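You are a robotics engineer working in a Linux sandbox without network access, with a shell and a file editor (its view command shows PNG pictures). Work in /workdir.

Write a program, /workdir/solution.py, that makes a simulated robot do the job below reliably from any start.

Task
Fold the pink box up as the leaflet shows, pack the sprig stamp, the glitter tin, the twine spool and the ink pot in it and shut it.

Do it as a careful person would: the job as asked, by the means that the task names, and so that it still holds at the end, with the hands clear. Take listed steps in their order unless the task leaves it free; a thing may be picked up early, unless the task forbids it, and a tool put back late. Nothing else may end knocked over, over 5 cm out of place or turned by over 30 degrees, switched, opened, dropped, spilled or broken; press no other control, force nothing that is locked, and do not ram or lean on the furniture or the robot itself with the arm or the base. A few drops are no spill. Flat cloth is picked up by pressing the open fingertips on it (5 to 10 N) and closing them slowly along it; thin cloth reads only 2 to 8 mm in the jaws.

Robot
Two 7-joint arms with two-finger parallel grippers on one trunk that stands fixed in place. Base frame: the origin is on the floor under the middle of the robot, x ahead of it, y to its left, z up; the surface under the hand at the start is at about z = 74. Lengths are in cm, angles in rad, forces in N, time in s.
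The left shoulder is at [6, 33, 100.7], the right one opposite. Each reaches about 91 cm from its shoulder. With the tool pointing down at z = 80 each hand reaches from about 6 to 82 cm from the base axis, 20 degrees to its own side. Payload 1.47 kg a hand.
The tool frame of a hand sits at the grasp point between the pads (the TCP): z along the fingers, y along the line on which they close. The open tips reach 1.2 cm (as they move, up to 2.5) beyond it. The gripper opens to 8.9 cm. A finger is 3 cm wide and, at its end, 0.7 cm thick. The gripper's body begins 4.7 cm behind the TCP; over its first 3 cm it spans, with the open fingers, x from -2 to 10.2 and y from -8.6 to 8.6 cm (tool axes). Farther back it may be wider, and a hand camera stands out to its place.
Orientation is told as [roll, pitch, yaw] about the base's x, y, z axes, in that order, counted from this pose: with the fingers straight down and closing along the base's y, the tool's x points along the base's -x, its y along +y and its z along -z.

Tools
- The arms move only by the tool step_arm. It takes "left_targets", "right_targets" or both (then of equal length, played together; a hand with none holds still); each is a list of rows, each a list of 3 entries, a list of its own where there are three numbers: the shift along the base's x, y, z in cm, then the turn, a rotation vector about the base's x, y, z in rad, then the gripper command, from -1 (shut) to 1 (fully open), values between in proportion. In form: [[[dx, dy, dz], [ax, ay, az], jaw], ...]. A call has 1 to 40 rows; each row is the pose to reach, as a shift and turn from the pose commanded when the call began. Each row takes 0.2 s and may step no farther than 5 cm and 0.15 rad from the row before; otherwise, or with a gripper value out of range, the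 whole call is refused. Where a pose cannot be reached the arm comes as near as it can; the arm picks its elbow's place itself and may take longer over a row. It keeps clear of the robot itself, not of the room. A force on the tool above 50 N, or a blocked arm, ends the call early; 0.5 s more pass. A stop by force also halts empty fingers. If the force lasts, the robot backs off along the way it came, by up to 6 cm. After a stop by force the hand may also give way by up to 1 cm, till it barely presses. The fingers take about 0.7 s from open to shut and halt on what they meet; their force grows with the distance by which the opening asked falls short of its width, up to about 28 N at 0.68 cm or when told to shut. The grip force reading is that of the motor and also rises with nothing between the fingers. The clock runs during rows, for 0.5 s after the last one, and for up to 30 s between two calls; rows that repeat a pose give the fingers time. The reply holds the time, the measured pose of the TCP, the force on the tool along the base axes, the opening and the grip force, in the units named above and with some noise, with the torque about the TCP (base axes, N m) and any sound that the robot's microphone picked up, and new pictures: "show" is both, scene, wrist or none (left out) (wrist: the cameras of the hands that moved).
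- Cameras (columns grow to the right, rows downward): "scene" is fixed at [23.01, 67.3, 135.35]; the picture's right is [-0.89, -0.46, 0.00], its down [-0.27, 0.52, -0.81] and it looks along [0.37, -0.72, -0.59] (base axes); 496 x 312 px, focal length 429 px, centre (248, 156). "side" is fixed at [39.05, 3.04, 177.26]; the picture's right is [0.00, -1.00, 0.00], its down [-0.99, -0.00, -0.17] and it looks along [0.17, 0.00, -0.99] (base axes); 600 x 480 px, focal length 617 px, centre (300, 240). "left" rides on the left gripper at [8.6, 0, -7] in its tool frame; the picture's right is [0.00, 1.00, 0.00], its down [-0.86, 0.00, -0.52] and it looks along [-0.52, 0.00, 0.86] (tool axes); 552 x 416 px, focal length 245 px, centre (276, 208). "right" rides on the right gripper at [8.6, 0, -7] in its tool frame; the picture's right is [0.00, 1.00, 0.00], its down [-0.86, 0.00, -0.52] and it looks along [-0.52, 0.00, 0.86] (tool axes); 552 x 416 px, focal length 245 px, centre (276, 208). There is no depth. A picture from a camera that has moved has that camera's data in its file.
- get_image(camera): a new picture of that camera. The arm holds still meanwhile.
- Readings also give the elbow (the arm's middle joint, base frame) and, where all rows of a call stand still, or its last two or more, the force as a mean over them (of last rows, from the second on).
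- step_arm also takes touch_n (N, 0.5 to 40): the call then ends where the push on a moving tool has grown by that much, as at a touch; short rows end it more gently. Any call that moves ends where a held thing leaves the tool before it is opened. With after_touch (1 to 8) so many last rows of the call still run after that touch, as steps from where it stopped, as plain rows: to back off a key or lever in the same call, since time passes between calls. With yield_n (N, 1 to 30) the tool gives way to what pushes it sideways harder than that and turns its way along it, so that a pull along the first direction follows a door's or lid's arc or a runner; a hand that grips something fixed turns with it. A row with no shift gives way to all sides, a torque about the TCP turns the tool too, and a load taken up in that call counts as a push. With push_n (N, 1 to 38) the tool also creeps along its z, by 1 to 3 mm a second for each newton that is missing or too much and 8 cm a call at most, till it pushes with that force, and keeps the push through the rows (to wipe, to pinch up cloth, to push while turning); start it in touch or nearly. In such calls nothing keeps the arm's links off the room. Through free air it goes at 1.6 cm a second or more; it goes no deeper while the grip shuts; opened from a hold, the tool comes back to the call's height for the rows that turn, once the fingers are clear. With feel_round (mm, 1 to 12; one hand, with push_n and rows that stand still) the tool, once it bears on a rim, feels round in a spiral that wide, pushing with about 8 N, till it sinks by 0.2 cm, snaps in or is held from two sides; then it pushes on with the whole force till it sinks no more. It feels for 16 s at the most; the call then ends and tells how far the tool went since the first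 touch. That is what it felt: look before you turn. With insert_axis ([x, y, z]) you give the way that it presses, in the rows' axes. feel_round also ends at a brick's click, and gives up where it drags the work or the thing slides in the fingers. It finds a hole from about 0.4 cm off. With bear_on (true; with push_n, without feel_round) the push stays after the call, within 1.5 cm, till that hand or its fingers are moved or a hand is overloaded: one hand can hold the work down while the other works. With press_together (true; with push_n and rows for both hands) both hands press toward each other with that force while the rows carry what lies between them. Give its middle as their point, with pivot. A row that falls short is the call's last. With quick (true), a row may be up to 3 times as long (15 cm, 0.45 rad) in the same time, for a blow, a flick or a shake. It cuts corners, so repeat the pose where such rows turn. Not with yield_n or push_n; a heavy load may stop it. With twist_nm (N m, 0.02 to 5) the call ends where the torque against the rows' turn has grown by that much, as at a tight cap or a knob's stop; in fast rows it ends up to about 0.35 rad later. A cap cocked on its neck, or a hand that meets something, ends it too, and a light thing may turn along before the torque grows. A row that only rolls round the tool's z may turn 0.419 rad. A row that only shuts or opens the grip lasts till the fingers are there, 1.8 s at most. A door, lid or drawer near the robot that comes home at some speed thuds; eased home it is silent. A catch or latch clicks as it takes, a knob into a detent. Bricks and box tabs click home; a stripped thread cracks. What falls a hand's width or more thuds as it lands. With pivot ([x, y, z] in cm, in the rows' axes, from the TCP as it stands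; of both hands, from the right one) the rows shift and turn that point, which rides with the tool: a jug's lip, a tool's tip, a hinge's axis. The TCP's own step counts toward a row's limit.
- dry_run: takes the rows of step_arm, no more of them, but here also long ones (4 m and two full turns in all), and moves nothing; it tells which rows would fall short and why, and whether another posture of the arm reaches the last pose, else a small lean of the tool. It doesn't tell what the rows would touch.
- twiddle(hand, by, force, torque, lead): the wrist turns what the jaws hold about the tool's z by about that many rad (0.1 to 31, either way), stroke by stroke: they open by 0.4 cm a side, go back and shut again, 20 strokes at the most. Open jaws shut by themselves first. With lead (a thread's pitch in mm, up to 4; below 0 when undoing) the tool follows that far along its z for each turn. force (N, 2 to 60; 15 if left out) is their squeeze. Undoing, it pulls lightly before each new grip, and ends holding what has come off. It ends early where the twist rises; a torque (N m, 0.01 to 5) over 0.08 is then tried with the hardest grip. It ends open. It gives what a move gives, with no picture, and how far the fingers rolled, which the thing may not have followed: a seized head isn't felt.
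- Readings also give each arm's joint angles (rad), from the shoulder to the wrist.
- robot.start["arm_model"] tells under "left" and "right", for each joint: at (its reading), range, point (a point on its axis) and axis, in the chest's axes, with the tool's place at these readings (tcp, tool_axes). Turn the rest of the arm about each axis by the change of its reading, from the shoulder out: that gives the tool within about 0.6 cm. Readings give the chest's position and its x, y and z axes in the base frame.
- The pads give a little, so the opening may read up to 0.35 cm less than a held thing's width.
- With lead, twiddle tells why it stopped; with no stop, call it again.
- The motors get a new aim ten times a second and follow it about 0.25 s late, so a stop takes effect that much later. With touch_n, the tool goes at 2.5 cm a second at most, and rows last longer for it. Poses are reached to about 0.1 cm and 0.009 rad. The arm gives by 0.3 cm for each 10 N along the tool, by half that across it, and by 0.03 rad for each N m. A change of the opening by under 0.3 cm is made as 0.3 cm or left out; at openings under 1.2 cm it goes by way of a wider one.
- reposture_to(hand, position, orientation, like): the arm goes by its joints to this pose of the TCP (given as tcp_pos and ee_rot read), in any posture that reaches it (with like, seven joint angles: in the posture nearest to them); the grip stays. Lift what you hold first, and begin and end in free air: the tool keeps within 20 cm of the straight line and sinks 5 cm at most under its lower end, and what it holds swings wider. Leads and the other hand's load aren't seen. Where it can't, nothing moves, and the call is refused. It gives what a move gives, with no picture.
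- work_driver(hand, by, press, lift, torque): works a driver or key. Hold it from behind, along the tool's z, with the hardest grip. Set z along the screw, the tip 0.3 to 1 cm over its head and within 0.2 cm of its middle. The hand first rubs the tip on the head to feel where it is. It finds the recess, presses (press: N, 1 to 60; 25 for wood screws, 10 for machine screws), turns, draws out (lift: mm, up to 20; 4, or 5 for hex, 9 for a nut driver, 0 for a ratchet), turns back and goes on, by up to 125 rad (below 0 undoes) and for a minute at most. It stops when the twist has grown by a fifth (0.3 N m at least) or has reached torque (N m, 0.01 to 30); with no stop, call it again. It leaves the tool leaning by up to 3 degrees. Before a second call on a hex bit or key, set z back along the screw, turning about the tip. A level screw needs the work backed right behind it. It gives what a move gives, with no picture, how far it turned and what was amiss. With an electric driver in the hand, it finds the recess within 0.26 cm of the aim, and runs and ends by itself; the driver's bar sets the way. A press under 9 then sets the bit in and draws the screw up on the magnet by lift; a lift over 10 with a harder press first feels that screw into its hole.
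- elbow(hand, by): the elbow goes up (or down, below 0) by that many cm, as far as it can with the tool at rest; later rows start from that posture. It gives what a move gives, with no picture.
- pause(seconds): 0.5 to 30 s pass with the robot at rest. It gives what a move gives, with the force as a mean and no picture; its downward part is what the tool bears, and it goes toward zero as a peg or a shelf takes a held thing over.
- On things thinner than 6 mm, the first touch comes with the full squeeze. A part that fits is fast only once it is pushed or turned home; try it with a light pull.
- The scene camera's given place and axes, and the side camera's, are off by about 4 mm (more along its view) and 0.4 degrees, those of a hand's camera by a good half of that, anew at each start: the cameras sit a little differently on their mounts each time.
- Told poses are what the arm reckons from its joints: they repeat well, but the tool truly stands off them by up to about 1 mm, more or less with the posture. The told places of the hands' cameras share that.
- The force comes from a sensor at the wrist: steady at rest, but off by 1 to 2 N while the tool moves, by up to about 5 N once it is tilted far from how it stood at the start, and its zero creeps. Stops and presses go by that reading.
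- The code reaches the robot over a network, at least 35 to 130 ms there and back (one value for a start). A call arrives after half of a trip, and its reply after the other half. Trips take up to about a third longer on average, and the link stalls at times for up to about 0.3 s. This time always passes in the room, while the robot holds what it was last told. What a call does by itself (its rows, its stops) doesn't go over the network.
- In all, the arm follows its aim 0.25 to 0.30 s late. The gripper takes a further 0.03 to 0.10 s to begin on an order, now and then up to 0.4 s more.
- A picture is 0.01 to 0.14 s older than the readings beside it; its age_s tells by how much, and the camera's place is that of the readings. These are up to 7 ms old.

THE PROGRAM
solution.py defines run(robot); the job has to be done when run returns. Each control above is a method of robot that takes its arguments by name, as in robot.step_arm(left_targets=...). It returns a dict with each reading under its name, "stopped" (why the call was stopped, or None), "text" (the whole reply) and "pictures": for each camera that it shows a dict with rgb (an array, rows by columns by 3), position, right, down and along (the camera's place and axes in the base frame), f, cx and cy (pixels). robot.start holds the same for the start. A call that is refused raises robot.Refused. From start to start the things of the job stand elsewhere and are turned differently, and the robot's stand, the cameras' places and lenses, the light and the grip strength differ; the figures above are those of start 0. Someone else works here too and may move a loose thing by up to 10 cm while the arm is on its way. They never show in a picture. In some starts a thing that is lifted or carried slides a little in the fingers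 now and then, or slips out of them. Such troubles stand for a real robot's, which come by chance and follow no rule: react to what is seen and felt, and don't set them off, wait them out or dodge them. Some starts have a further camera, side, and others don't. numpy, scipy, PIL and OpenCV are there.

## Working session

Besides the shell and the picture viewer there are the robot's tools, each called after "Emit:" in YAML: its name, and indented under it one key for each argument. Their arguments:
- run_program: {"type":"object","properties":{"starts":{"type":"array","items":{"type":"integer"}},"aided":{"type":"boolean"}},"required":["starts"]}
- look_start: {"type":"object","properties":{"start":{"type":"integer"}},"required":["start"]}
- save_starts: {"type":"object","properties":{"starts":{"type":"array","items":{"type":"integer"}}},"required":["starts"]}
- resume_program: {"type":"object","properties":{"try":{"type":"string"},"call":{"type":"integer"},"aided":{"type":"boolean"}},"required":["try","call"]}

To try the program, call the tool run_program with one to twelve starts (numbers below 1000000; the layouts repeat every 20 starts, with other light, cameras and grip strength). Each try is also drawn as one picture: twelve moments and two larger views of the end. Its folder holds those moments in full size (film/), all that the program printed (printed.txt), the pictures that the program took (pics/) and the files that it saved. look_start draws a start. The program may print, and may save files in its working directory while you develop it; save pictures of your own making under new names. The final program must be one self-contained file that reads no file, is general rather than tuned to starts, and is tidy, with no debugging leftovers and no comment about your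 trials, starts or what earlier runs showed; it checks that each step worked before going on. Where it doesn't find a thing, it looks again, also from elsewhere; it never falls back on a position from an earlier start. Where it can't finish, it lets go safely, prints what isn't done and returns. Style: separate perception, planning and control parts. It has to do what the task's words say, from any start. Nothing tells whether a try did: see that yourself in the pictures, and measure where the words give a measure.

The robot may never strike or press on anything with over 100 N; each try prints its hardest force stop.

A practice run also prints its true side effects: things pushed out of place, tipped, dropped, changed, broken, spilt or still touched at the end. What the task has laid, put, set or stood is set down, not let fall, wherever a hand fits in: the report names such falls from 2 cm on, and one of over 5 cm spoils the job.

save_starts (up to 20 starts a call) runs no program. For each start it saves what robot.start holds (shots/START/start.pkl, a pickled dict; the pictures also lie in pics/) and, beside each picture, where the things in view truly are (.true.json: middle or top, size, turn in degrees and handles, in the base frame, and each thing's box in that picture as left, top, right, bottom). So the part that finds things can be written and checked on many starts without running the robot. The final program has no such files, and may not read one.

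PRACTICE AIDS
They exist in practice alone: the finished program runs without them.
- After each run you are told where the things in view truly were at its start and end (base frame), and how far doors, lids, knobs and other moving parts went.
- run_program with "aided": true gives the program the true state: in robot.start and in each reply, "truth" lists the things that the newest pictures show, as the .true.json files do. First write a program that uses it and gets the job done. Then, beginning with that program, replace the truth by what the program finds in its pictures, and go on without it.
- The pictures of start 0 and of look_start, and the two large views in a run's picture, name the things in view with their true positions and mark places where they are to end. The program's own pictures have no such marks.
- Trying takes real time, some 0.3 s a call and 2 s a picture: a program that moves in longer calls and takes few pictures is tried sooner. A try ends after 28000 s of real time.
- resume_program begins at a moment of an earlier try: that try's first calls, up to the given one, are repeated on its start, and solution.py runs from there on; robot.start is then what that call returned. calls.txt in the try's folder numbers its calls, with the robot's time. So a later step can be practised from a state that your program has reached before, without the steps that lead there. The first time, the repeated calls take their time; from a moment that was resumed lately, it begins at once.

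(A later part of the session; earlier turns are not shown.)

View /workdir/v/side0.png

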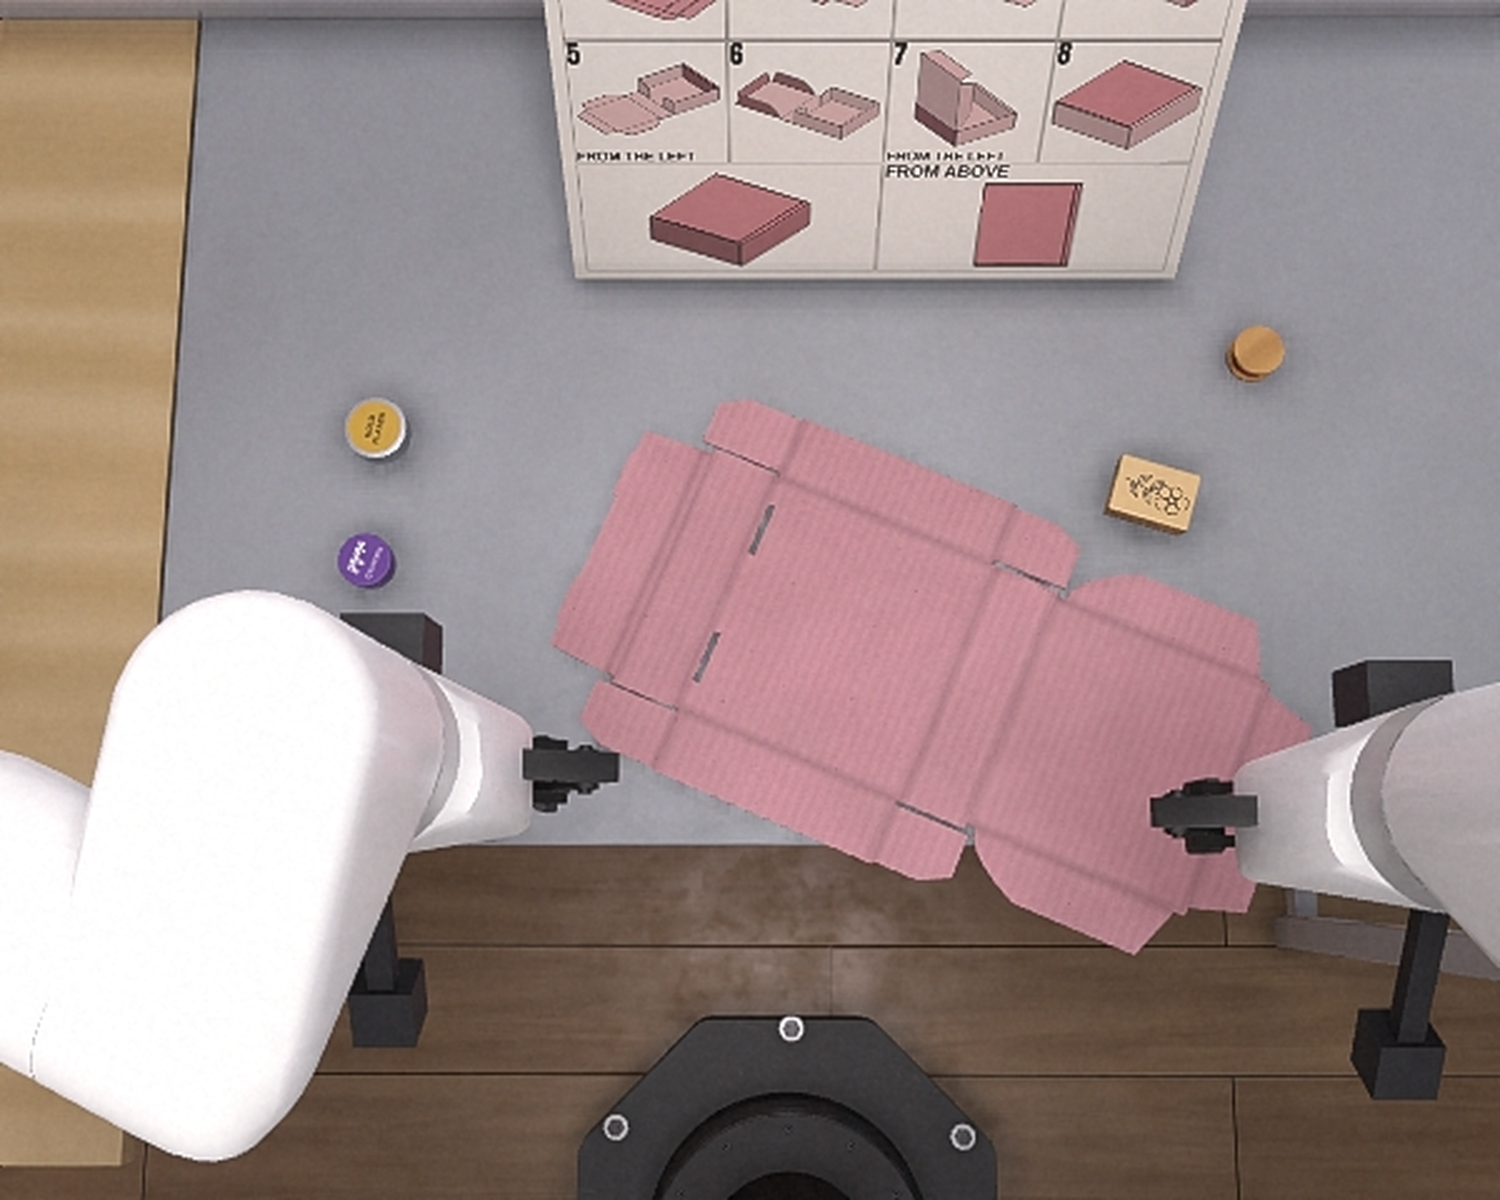

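View /workdir/v/scene0.png

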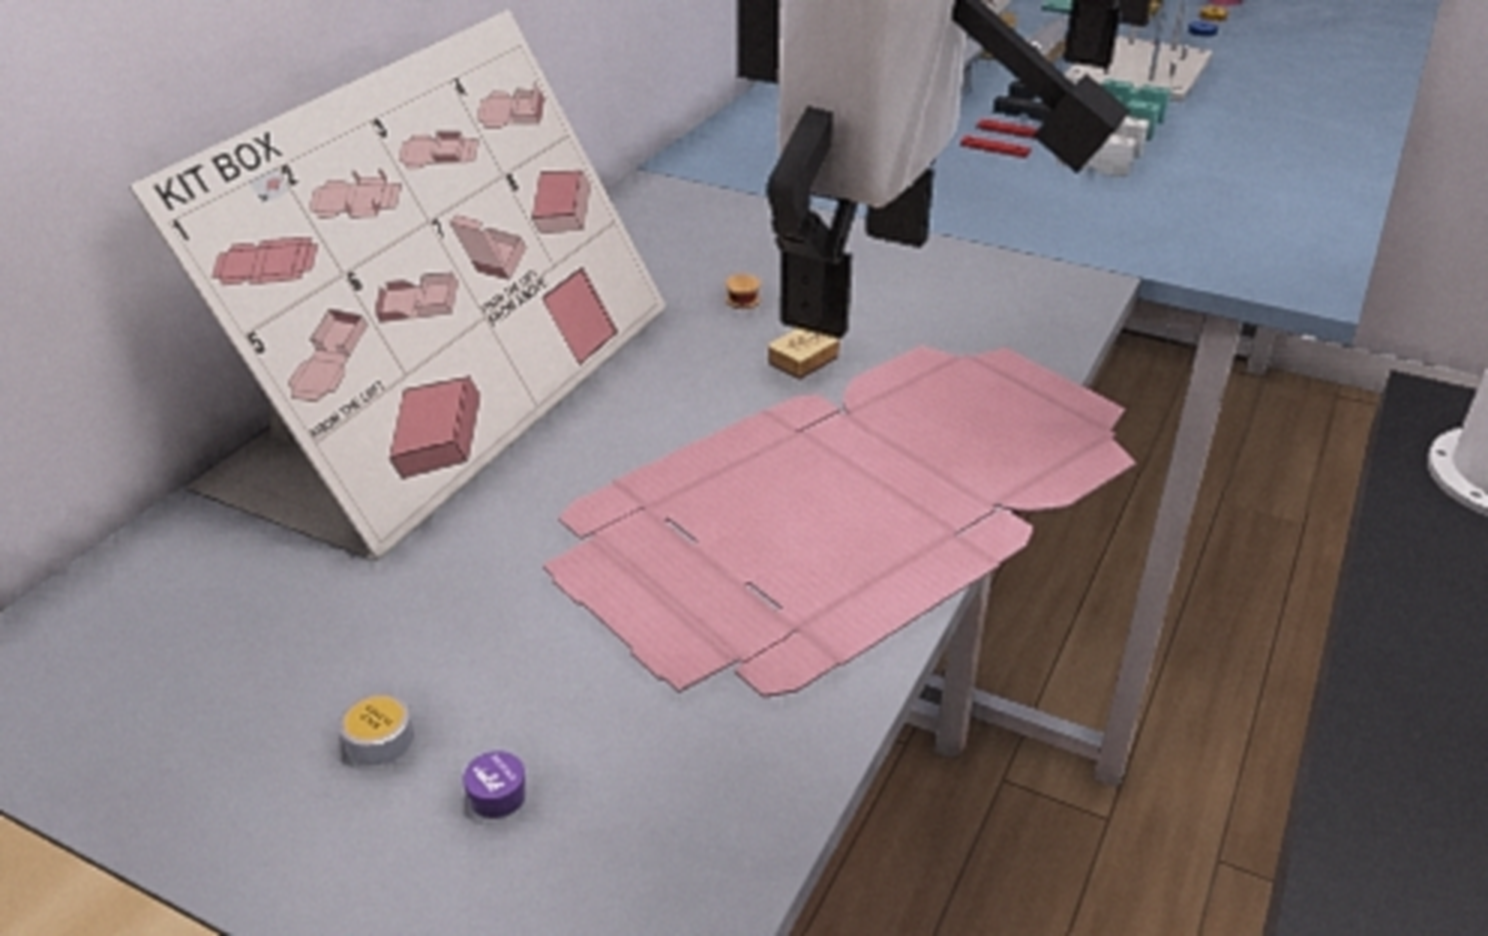

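```bash
cd /workdir; python3 -c "
from PIL import Image, ImageDraw
for name,rng in (('a',range(1,7)),('b',range(7,13)),('c',range(13,20))):
    n=len(rng)
    W=Image.new('RGB',(500*3,400*((n+2)//3)))
    for i,s in enumerate(rng):
        im=Image.open(f'shots/{s}/pics/000_side.png').resize((500,400),Image.LANCZOS); ImageDraw.Draw(im).text((5,5),str(s),fill=(255,255,0),font_size=24)
        W.paste(im,(500*(i%3),400*(i//3)))
    W.save(f'v/side_{name}.png')
"
```

```text
(no output)
```

View /workdir/v/side_a.png

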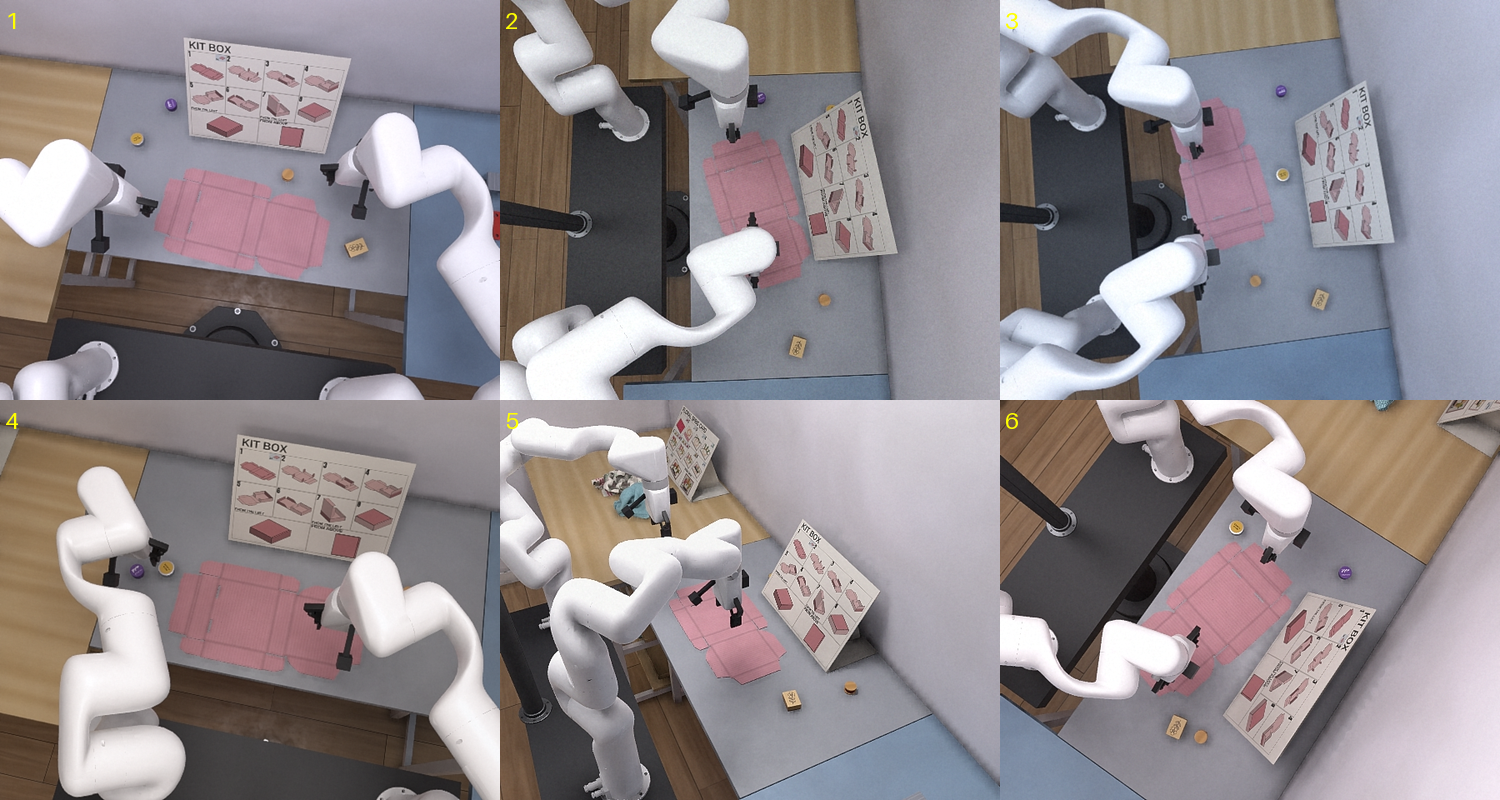

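View /workdir/v/side_b.png

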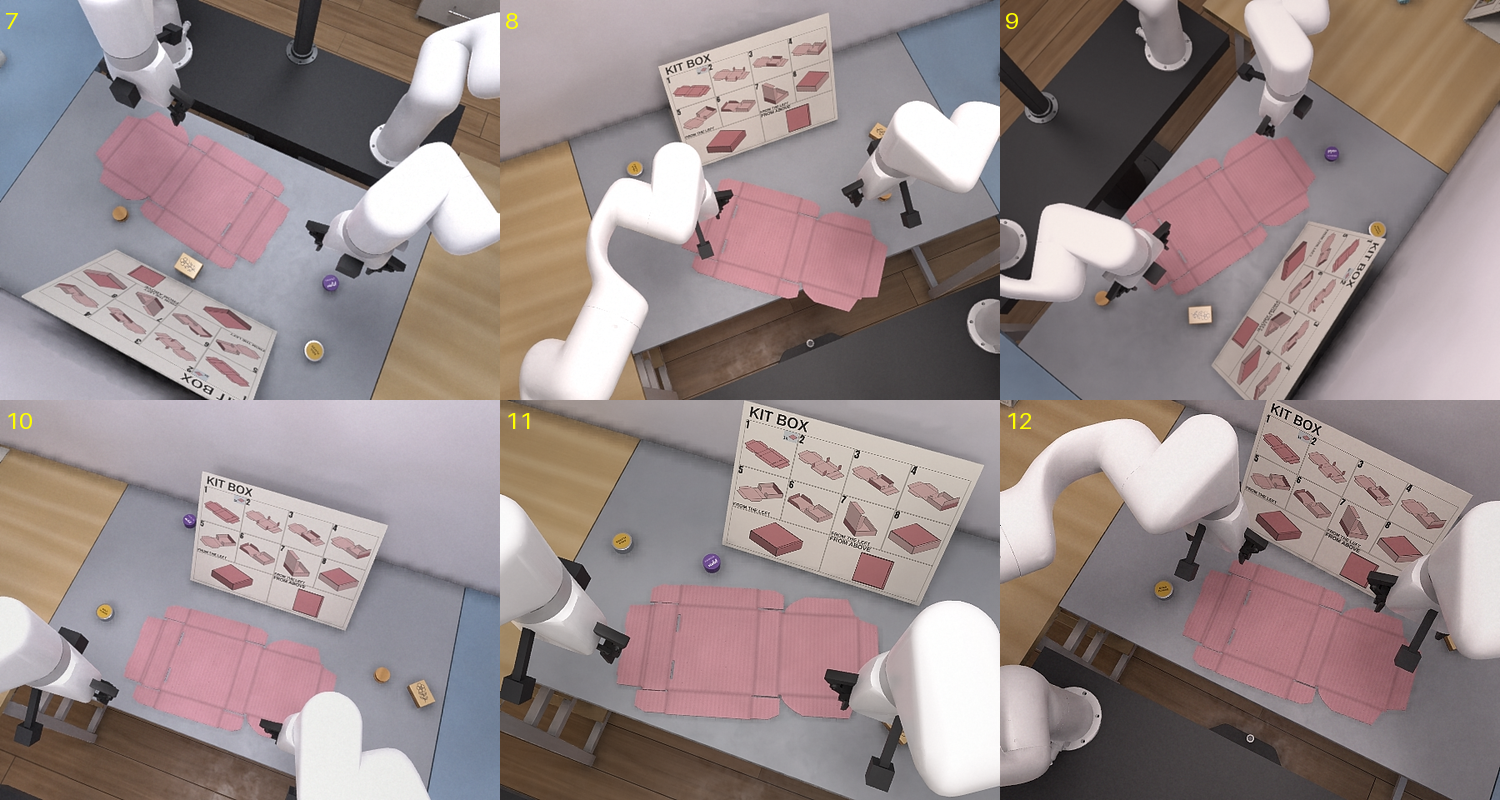

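View /workdir/v/side_c.png

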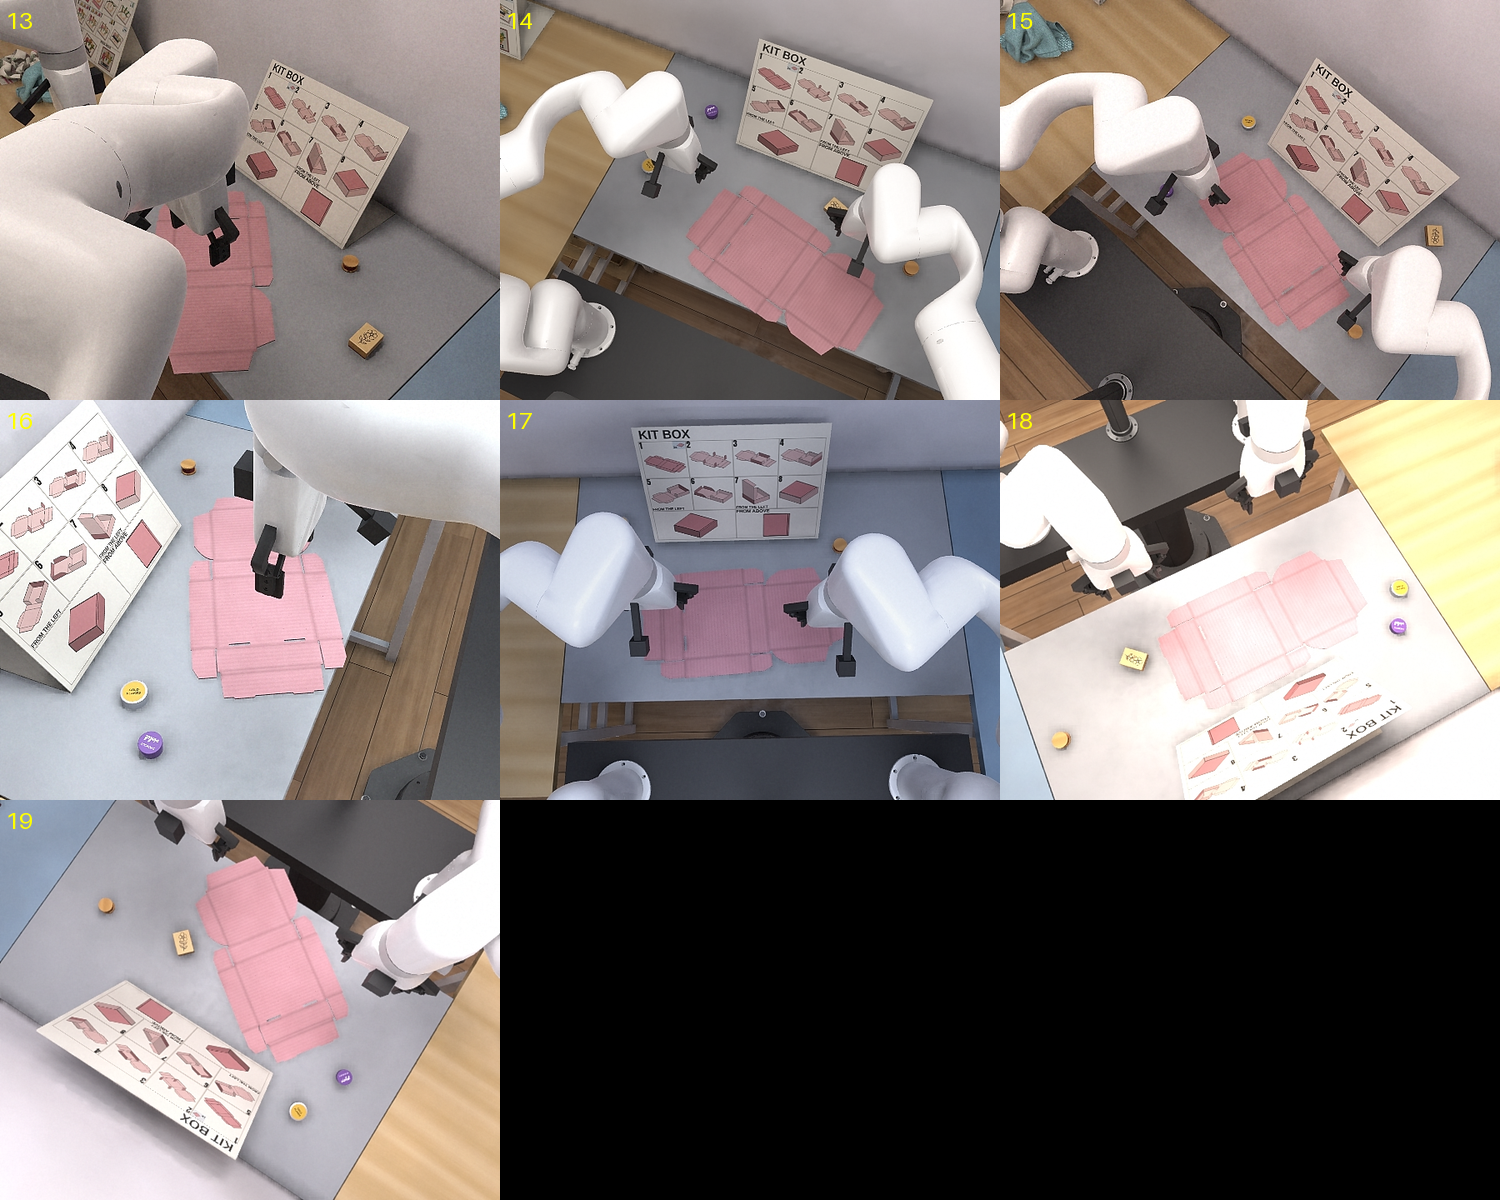

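```bash
cd /workdir
python3 - <<'E'
import pickle,numpy as np
from PIL import Image
for s in range(20):
    d=pickle.load(open(f'/workdir/shots/{s}/start.pkl','rb'))
    print(s,[(c,p['rgb'].shape[:2],p['f']) for c,p in d['pictures'].items()], np.round(d['pictures']['side']['position']))
im=Image.open('shots/11/pics/000_side.png'); print(im.size)
w,h=im.size
im.crop((int(w*.42),0,w,int(h*.55))).resize((1400,1060),Image.LANCZOS).save('v/leaf.png')
E
```

```text
0 [('scene', (312, 496), 428.6), ('right', (416, 552), 245.3), ('left', (416, 552), 245.3), ('side', (480, 600), 616.6)] [ 39.   3. 177.]
1 [('scene', (312, 496), 297.6), ('right', (416, 552), 245.3), ('left', (416, 552), 245.3), ('side', (480, 600), 445.3)] [ 31.  -6. 181.]
2 [('scene', (312, 496), 428.6), ('right', (416, 552), 245.3), ('left', (416, 552), 245.3), ('side', (480, 600), 407.6)] [ 45. -10. 183.]
3 [('scene', (312, 496), 428.6), ('right', (416, 552), 245.3), ('left', (416, 552), 245.3), ('side', (480, 600), 404.9)] [ 55. -15. 184.]
4 [('scene', (312, 496), 428.6), ('right', (416, 552), 245.3), ('left', (416, 552), 245.3), ('side', (480, 600), 659.4)] [  4.   2. 210.]
5 [('scene', (312, 496), 315.8), ('right', (416, 552), 245.3), ('left', (416, 552), 245.3), ('side', (480, 600), 659.4)] [   1. -113.  198.]
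6 [('scene', (312, 496), 428.6), ('right', (416, 552), 245.3), ('left', (416, 552), 245.3), ('side', (480, 600), 596.7)] [ 60.  -7. 214.]
7 [('scene', (312, 496), 428.6), ('right', (416, 552), 245.3), ('left', (416, 552), 245.3), ('side', (480, 600), 510.1)] [ 66.  21. 174.]
8 [('scene', (312, 496), 428.6), ('right', (416, 552), 245.3), ('left', (416, 552), 245.3), ('side', (480, 600), 659.4)] [ 11.  27. 208.]
9 [('scene', (312, 496), 388.5), ('right', (416, 552), 245.3), ('left', (416, 552), 245.3), ('side', (480, 600), 659.4)] [ 66. -12. 210.]
10 [('scene', (312, 496), 428.6), ('right', (416, 552), 245.3), ('left', (416, 552), 245.3), ('side', (480, 600), 539.9)] [ 33.  -7. 181.]
11 [('scene', (312, 496), 305.3), ('right', (416, 552), 245.3), ('left', (416, 552), 245.3), ('side', (480, 600), 637.7)] [ 25.  -4. 172.]
12 [('scene', (312, 496), 329.5), ('right', (416, 552), 245.3), ('left', (416, 552), 245.3), ('side', (480, 600), 588.6)] [ 14.  -3. 177.]
13 [('scene', (312, 496), 361.8), ('right', (416, 552), 245.3), ('left', (416, 552), 245.3), ('side', (480, 600), 554.4)] [ 19. -57. 151.]
14 [('scene', (312, 496), 319.3), ('right', (416, 552), 245.3), ('left', (416, 552), 245.3), ('side', (480, 600), 659.4)] [  4.  -9. 206.]
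15 [('scene', (312, 496), 426.8), ('right', (416, 552), 245.3), ('left', (416, 552), 245.3), ('side', (480, 600), 494.9)] [ 25. -13. 185.]
16 [('scene', (312, 496), 294.6), ('right', (416, 552), 245.3), ('left', (416, 552), 245.3), ('side', (480, 600), 659.4)] [ 28.  61. 151.]
17 [('scene', (312, 496), 428.6), ('right', (416, 552), 245.3), ('left', (416, 552), 245.3), ('side', (480, 600), 519.4)] [ 23.   4. 179.]
18 [('scene', (312, 496), 428.6), ('right', (416, 552), 245.3), ('left', (416, 552), 245.3), ('side', (480, 600), 546.9)] [ 79.  -6. 181.]
19 [('scene', (312, 496), 341.6), ('right', (416, 552), 245.3), ('left', (416, 552), 245.3), ('side', (480, 600), 508.3)] [ 61.  13. 176.]
(600, 480)
```

View /workdir/v/leaf.png

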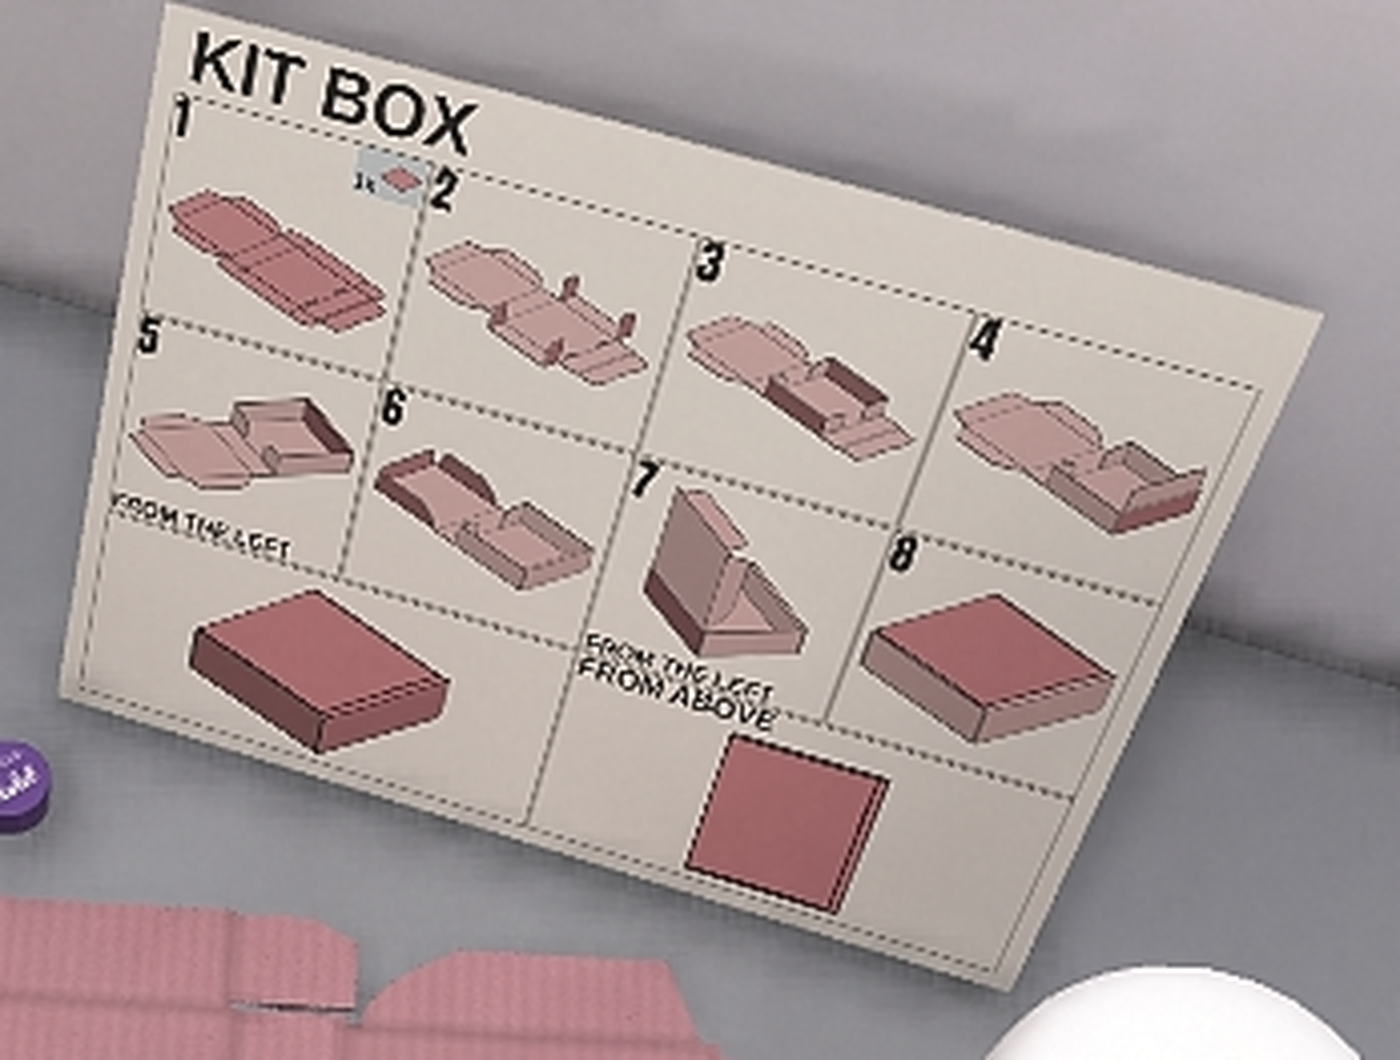

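```bash
cd /workdir; mkdir -p dev; cat > dev/lib0.py <<'E'
import numpy as np, json, pickle
from scipy.spatial.transform import Rotation as Rot
from PIL import Image
np.set_printoptions(precision=2, suppress=True, linewidth=160)
R0 = np.diag([-1.0, 1.0, -1.0])
def rot_of(rpy): return Rot.from_euler('xyz', rpy).as_matrix() @ R0
def rpy_of(R): return Rot.from_matrix(R @ R0).as_euler('xyz')
def rv(v): return Rot.from_rotvec(v).as_matrix()
def A(*a): return np.array(a, float)
def jaw_of(w): return float(np.clip(w / 8.9 * 2 - 1, -1, 1))
class Bot:
    def __init__(s, robot):
        s.r = robot; s.last = robot.start; s.cmd = {}; s.n = 0; s.truth = {}
        for h in ('left', 'right'):
            s.cmd[h] = [s.pos(h), s.rot(h), jaw_of(s.last[h + '_opening'] + 0.02)]
            if s.last[h + '_opening'] < 0.2: s.cmd[h][2] = -1.0
        s.note(s.last)
    def note(s, rep):
        if 'left_tcp_pos' in rep: s.last = rep
        for t in rep.get('truth', []) or []: s.truth[t['name']] = t
        return rep
    def pos(s, h): return np.array(s.last[h + '_tcp_pos'], float)
    def rot(s, h): return rot_of(s.last[h + '_ee_rot'])
    def force(s, h): return np.array(s.last[h + '_wrist_force'], float)
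    def sync(s, h): s.cmd[h][:2] = [s.pos(h), s.rot(h)]
    def go(s, left=None, right=None, step=4.5, turn=0.14, **kw):
        """each: list of (pos, R, jaw) waypoints, None entries keep"""
        W = {h: w for h, w in (('left', left), ('right', right)) if w is not None}
        W = {h: ([w] if isinstance(w, tuple) else w) for h, w in W.items()}
        n = max(len(w) for w in W.values())
        cur = {h: list(s.cmd[h]) for h in W}; rows = {h: [] for h in W}
        for i in range(n):
            nxt = {}; k = 1
            for h, w in W.items():
                t = w[min(i, len(w) - 1)]
                nxt[h] = [c if v is None else v for v, c in zip(t, cur[h])]
                k = max(k, int(np.ceil(np.linalg.norm(nxt[h][0] - cur[h][0]) / step - 1e-6)), int(np.ceil(Rot.from_matrix(nxt[h][1] @ cur[h][1].T).magnitude() / turn - 1e-6)))
            for h in W:
                v = Rot.from_matrix(nxt[h][1] @ cur[h][1].T).as_rotvec()
                for j in range(1, k + 1):
                    rows[h].append([cur[h][0] + (nxt[h][0] - cur[h][0]) * j / k, rv(v * j / k) @ cur[h][1], nxt[h][2]])
            cur = nxt
        N = len(next(iter(rows.values())))
        for a in range(0, N, 40):
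            args = dict(kw)
            if a + 40 < N: args.pop('show', None)
            for h in W:
                p0, r0, _ = s.cmd[h]
                args[h + '_targets'] = [[(p - p0).tolist(), Rot.from_matrix(r @ r0.T).as_rotvec().tolist(), float(j)] for p, r, j in rows[h][a:a + 40]]
            rep = s.note(s.r.step_arm(**args))
            for h in W:
                s.cmd[h] = list(rows[h][a:a + 40][-1])
                if rep['stopped'] or 'push_n' in kw or np.linalg.norm(s.pos(h) - s.cmd[h][0]) > 1.5: 
                    if not rep['stopped'] and 'push_n' not in kw: print('  short', h, s.pos(h), s.cmd[h][0], extra(rep))
                    s.sync(h)
            if rep['stopped']:
                print('  stopped:', rep['stopped']); break
        return rep
    def shot(s, cam, name=None):
        rep = s.note(s.r.get_image(camera=cam)); p = rep['pictures'][cam]
        if name: pickle.dump((p, s.last if 'left_tcp_pos' in s.last else None), open(name + '.pkl', 'wb')); Image.fromarray(np.asarray(p['rgb'], np.uint8)).save(name + '.png')
        return p
    def angles(s):
        return ' '.join(f"{n[9:].replace('right ','R').replace('left ','L').replace(' ','_')}={t['now']:.0f}" for n, t in s.truth.items() if 'now' in t and n.startswith('pink box') and abs(t['now']) > 0.6)
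    def box(s):
        t = s.truth['pink box']; return np.array(t['centre']), np.radians(t['yaw'])
def extra(rep):
    keys = ('time_s', 'left_', 'right_', 'chest', 'truth')
    return ' | '.join(l for l in rep['text'].split('\n') if not l.startswith(keys))[:400]
E
cat > dev/e1.py <<'E'
def run(robot):
    b = Bot(robot)
    print([k for k in robot.start])
    c, yaw = b.box()
    D = rot_of([0, 0, 0]); T = rot_of([0, 0.545, 0])
    b.go(left=(A(45, 35, 105), D, 1), right=(A(45, -35, 105), D, 1))
    rep = b.r.get_image(camera='side'); print(rep.keys(), rep['text'][:600])
    b.note(rep)
    for t in b.truth.values(): print({k: v for k, v in t.items() if k != 'box'})
    b.go(left=(A(c[0] + 1, c[1] + 6, 88), T, 1)); b.shot('left', 'a1')
    b.go(left=(A(c[0] + 1, c[1] - 3, 88), T, 1)); b.shot('left', 'a2')
    b.go(left=(A(45, 35, 105), D, 1))
    b.go(right=(A(c[0] - 1, c[1] - 20, 88), T, 1)); b.shot('right', 'a3')
    b.go(right=(A(66, -2, 100), rot_of([0, -0.3, 0]), 1)); b.shot('right', 'a4')
    b.go(right=(A(45, -35, 105), D, 1))
    # look at the left gripper with the right camera (camera level, along +y)
    Rr = rot_of([0, 0, np.pi / 2]); Rr = rv([1.026, 0, 0]) @ Rr
    b.go(left=(A(45, 14, 100), D, 1), right=(A(45, -3, 106), Rr, 1)); print(b.last['text'])
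    b.shot('right', 'g1')
    b.go(left=[(None, None, -1)] * 5); b.shot('right', 'g2')
    b.go(left=(A(45, 14, 100), rot_of([0, 0, np.pi / 2]), -1)); b.shot('right', 'g3')
    b.go(left=[(None, None, 1)] * 5); b.shot('right', 'g4')
    b.shot('side', 'g5'); b.shot('scene', 'g6')
E
cat dev/lib0.py dev/e1.py > solution.py
```

```text
(no output)
```

Emit:
run_program:
  starts: [1]
  aided: true

```text
start 1: the program ran to its end; ended at 30 s after 22 calls; force stops 0; side effects: none; picture: runs/002_start1/film.png
truly, at the start (base frame, cm): pink box middle [50.2, 6.5, 74.1], turned 174.0 degrees; sprig stamp middle [46.7, -33.4, 75.1], turned 28.0 degrees; pink box inside top [50.2, 6.4, 74.3], turned 174.0 degrees; glitter tin middle [70.8, 35.1, 75.0], turned -50.0 degrees; twine spool middle [65.7, -11.8, 75.0], turned -30.0 degrees; ink pot middle [83.6, 27.0, 75.0], turned -155.0 degrees; pink box left lid wing middle [57.9, -15.0, 74.1], turned to 0.0 degrees (shut 90.0, open 0.0); pink box lid flap middle [47.1, -23.1, 74.1], turned to 0.0 degrees (shut 90.0, open 0.0); pink box lid middle [48.1, -13.7, 74.1], turned to 0.0 degrees (shut 90.0, open 0.0); pink box right front ear middle [40.5, 18.3, 74.1], turned to -0.0 degrees (shut 90.0, open 0.0); pink box inner wall middle [51.9, 22.0, 74.1], turned to 0.0 degrees (shut 90.0, open 0.0); pink box left back ear middle [60.0, -4.9, 74.1], turned to 0.0 degrees (shut 90.0, open 0.0); pink box wall top middle [51.6, 19.5, 74.1], turned to -0.0 degrees (shut 90.0, open 0.0); pink box front wall middle [51.3, 16.9, 74.1], turned to -0.0 degrees (shut 90.0, open 0.0); pink box back wall middle [49.1, -3.8, 74.1], turned to -0.0 degrees (shut 90.0, open 0.0); pink box right lid wing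 middle [38.2, -12.9, 74.1], turned to 0.0 degrees (shut 90.0, open 0.0)
truly, at the end (base frame, cm): pink box middle [50.2, 6.5, 74.1], turned 174.0 degrees; sprig stamp middle [46.7, -33.4, 75.1], turned 28.0 degrees; pink box inside top [50.2, 6.4, 74.3], turned 174.0 degrees; glitter tin middle [70.8, 35.1, 75.0], turned -50.0 degrees; twine spool middle [65.7, -11.8, 75.0], turned -30.0 degrees; ink pot middle [83.6, 27.0, 75.0], turned -155.0 degrees; pink box right front ear middle [40.5, 18.3, 74.1], turned to -0.0 degrees (shut 90.0, open 0.0); pink box front wall middle [51.3, 16.9, 74.1], turned to -0.0 degrees (shut 90.0, open 0.0); pink box right side middle [39.4, 7.7, 74.1], turned to 0.0 degrees (shut 90.0, open 0.0); pink box wall top middle [51.6, 19.5, 74.1], turned to -0.0 degrees (shut 90.0, open 0.0); pink box inner wall middle [51.9, 22.0, 74.1], turned to 0.0 degrees (shut 90.0, open 0.0); pink box left front ear middle [62.2, 16.0, 74.1], turned to -0.0 degrees (shut 90.0, open 0.0); pink box right back ear middle [38.3, -2.6, 74.1], turned to 0.0 degrees (shut 90.0, open 0.0); pink box left side middle [61.1, 5.4, 74.1], turned to 0.0 degrees (shut 90.0, open 0.0); pink box back wall middle [49.1, -3.8, 74.1], turned to -0.0 degrees (shut 90.0, open 0.0); pink box lid middle [48.1, -13.7, 74.1], turned to 0.0 degrees (shut 90.0, open 0.0)
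truly, parts that move: pink box left lid wing turns from 90 (shut) to 0 (open) degrees: 0 at the start, 0 to 0 on the way, 0 at the end; pink box lid flap turns from 90 (shut) to 0 (open) degrees: 0 at the start, 0 to 0 on the way, 0 at the end; pink box lid turns from 90 (shut) to 0 (open) degrees: 0 at the start, 0 to 0 on the way, 0 at the end; pink box right front ear turns from 90 (shut) to 0 (open) degrees: -0 at the start, -0 to -0 on the way, -0 at the end; pink box inner wall turns from 90 (shut) to 0 (open) degrees: 0 at the start, 0 to 0 on the way, 0 at the end; pink box left back ear turns from 90 (shut) to 0 (open) degrees: 0 at the start, 0 to 0 on the way, 0 at the end; pink box wall top turns from 90 (shut) to 0 (open) degrees: -0 at the start, -0 to -0 on the way, -0 at the end; pink box front wall turns from 90 (shut) to 0 (open) degrees: -0 at the start, -0 to -0 on the way, -0 at the end
, 0.0], 'pivot': [51.1, 14.7, 74.1], 'now': -0.0, 'shut_open': [90.0, 0.0]}
{'name': 'pink box back wall', 'centre': [49.1, -3.8, 74.1], 'moves': 'turns', 'axis': [-0.99, 0.11, 0.0], 'pivot': [49.4, -1.6, 74.1], 'now': -0.0, 'shut_open': [90.0, 0.0]}
{'name': 'pink box right lid wing', 'centre': [38.2, -12.9, 74.1], 'handles': [[36.9, -13.8, 74.1]], 'moves': 'turns', 'axis': [0.11, 0.99, 0.0], 'pivot': [39.9, -12.8, 74.1], 'now': 0.0, 'shut_open': [90.0, 0.0]}
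{'name': 'pink box left front ear', 'centre': [62.2, 16.0, 74.1], 'handles': [[61.5, 18.3, 74.1]], 'moves': 'turns', 'axis': [0.99, -0.11, 0.0], 'pivot': [62.0, 13.2, 74.1], 'now': -0.0, 'shut_open': [90.0, 0.0]}
{'name': 'pink box right side', 'centre': [39.4, 7.7, 74.1], 'moves': 'turns', 'axis': [0.11, 0.99, 0.0], 'pivot': [41.6, 7.5, 74.1], 'now': 0.0, 'shut_open': [90.0, 0.0]}
  short left [ 44.99  17.24 100.79] [ 45.  14. 100.] right hand out of reach, approached as far as the arm can: row 11 (row 11: joint 2, 7 at its end (1 is at the shoulder); short by 0.7 cm and 0.052 rad) | left joints allow a turn about the tool's z of: [1.222, -5.76] | right joints allow a turn about the tool's z of: [6.283, 0.0]
  short right [ 44.96  -8.65 105.83] [ 45.  -3. 106.] right hand out of reach, approached as far as the arm can: row 11 (row 11: joint 2, 7 at its end (1 is at the shoulder); short by 0.7 cm and 0.052 rad) | left joints allow a turn about the tool's z of: [1.222, -5.76] | right joints allow a turn about the tool's z of: [6.283, 0.0]
time_s: 20.3
left_tcp_pos: [44.99, 17.24, 100.79]
left_ee_rot: [-0.002, 0.0, -0.002]
left_wrist_force: [0.1, 0.1, -0.1]
left_moment: [-0.01, 0.0, 0.0]
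left_opening: 8.87
left_grasp_force: 0.1
left_joint angles: [1.562, -0.403, -1.025, 2.11, -0.358, 1.269, -2.457]
left_elbow: [10.38, 42.11, 128.7]
right_tcp_pos: [44.96, -8.65, 105.83]
right_ee_rot: [0.188, -0.854, 1.162]
right_wrist_force: [-0.4, -0.4, 0.4]
right_moment: [-0.02, -0.04, -0.03]
right_opening: 8.87
right_grasp_force: 0.0
right_joint angles: [-0.867, 2.053, 2.288, 2.307, -1.405, 1.543, -3.061]
right_elbow: [26.8, -51.5, 90.21]
right hand out of reach, approached as far as the arm can: row 11 (row 11: joint 2, 7 at its end (1 is at the shoulder); short by 0.7 cm and 0.052 rad)
left joints allow a turn about the tool's z of: [1.222, -5.76]
right joints allow a turn about the tool's z of: [6.283, 0.0]
chest position: [-0.02, 0.02, 100.7]
chest axes: [[1.0, 0.0001, 0.0], [-0.0001, 1.0, 0.0], [0.0, 0.0, 1.0]]
```

```bash
cd /workdir; ls runs/002_start1 runs/002_start1/*/ | head -70; head -c 1500 runs/002_start1/printed.txt; cat > dev/mont.py <<'E'
import sys
from PIL import Image, ImageDraw
def mont(out, files, cols=3, w=500):
    ims=[Image.open(f).convert('RGB') for f in files]
    ims=[i.resize((w,int(i.size[1]*w/i.size[0])),Image.LANCZOS) for i in ims]
    h=max(i.size[1] for i in ims)
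    W=Image.new('RGB',(w*min(cols,len(ims)),h*((len(ims)+cols-1)//cols)))
    for k,i in enumerate(ims):
        ImageDraw.Draw(i).text((4,2),files[k].split('/')[-1][:-4],fill=(255,255,0),font_size=16,stroke_width=1,stroke_fill=(0,0,0))
        W.paste(i,(w*(k%cols),h*(k//cols)))
    W.save(out)
if __name__=='__main__': mont('/workdir/v/m.png',sys.argv[3:],int(sys.argv[1]),int(sys.argv[2]))
E
```

```text
runs/002_start1:
a1.pkl
a1.png
a2.pkl
a2.png
a3.pkl
a3.png
a4.pkl
a4.png
calls.txt
film
film.png
g1.pkl
g1.png
g2.pkl
g2.png
g3.pkl
g3.png
g4.pkl
g4.png
g5.pkl
g5.png
g6.pkl
g6.png
pics
printed.txt
solution.py

runs/002_start1/film/:
00_0s.png
01_6s.png
02_6s.png
03_11s.png
04_17s.png
05_17s.png
06_23s.png
07_23s.png
08_29s.png
09_30s.png
10_30s.png
11_30s.png

runs/002_start1/pics/:
000_left.json
000_left.png
000_right.json
000_right.png
000_scene.json
000_scene.png
000_side.json
000_side.png
002_side.json
002_side.png
004_left.json
004_left.png
007_left.json
007_left.png
011_right.json
011_right.png
013_right.json
013_right.png
017_right.json
017_right.png
020_right.json
020_right.png
022_right.json
022_right.png
025_right.json
025_right.png
026_side.json
['stopped', 'text', 'time_s', 'left_tcp_pos', 'left_ee_rot', 'left_wrist_force', 'left_moment', 'left_opening', 'left_grasp_force', 'left_joint angles', 'left_elbow', 'right_tcp_pos', 'right_ee_rot', 'right_wrist_force', 'right_moment', 'right_opening', 'right_grasp_force', 'right_joint angles', 'right_elbow', 'chest position', 'chest axes', 'truth', 'pictures', 'arm_model']
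dict_keys(['stopped', 'text', 'taken', 'truth', 'pictures']) taken
{'name': 'pink box', 'centre': [50.2, 6.5, 74.1], 'size': [17.3, 16.3, 0.3], 'yaw': 174.0, 'tilt': 0, 'foot_top_z': [74.0, 74.3]}
{'name': 'sprig stamp', 'centre': [46.7, -33.4, 75.1], 'size': [4.0, 5.5, 2.2], 'yaw': 28.0, 'tilt': 0, 'foot_top_z': [74.0, 76.2]}
{'name': 'pink box inside', 'top': [50.2, 6.4, 74.3], 'size': [14.6, 12.6], 'yaw': 174.0}
{'name': 'glitter tin', 'centre': [70.8, 35.1, 75.0], 'size': [4.3, 4.3, 2.0], 'yaw': -50.0, 'tilt': 0, 'foot_top_z': [74.0, 76.0]}
{'name': 'twine spool', 'centre': [65.7, -11.8, 75.0], 'size': [3.4, 3.4, 2.0], 'yaw': -30.0, 'tilt': 0, 'foot_top_z': [74.0, 76.0]}
{'name': 'ink pot', 'centre': [83.6, 27.0, 75.0], 'size': [3.6, 3.6, 2.1], 'yaw': -155.0, 'tilt': 0, 'foot_top_z': [74.0, 76.1]}
{'name': 'pink box left lid wing', 'centre': [57.9, -15.0, 74.1], 'handles': [[59.0, -16.1, 74.1]], 'moves': 'turns', 'axis': [-0.11, -0.99, 0.0], 'pivot': [56.2, -14.5, 74.1], 'now': 0.0, 'shut_open': [90.0, 0.0]}
{'name': 'pink box lid flap', 'centre': [47.1, -23.1, 74.1], 'handles': [[47.0, -24.1, 74.1]],
```

```bash
cd /workdir; python3 dev/mont.py 3 552 runs/002_start1/{a1,a2,a3,a4,g1,g2,g3,g4,g6}.png
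```

```text
(no output)
```

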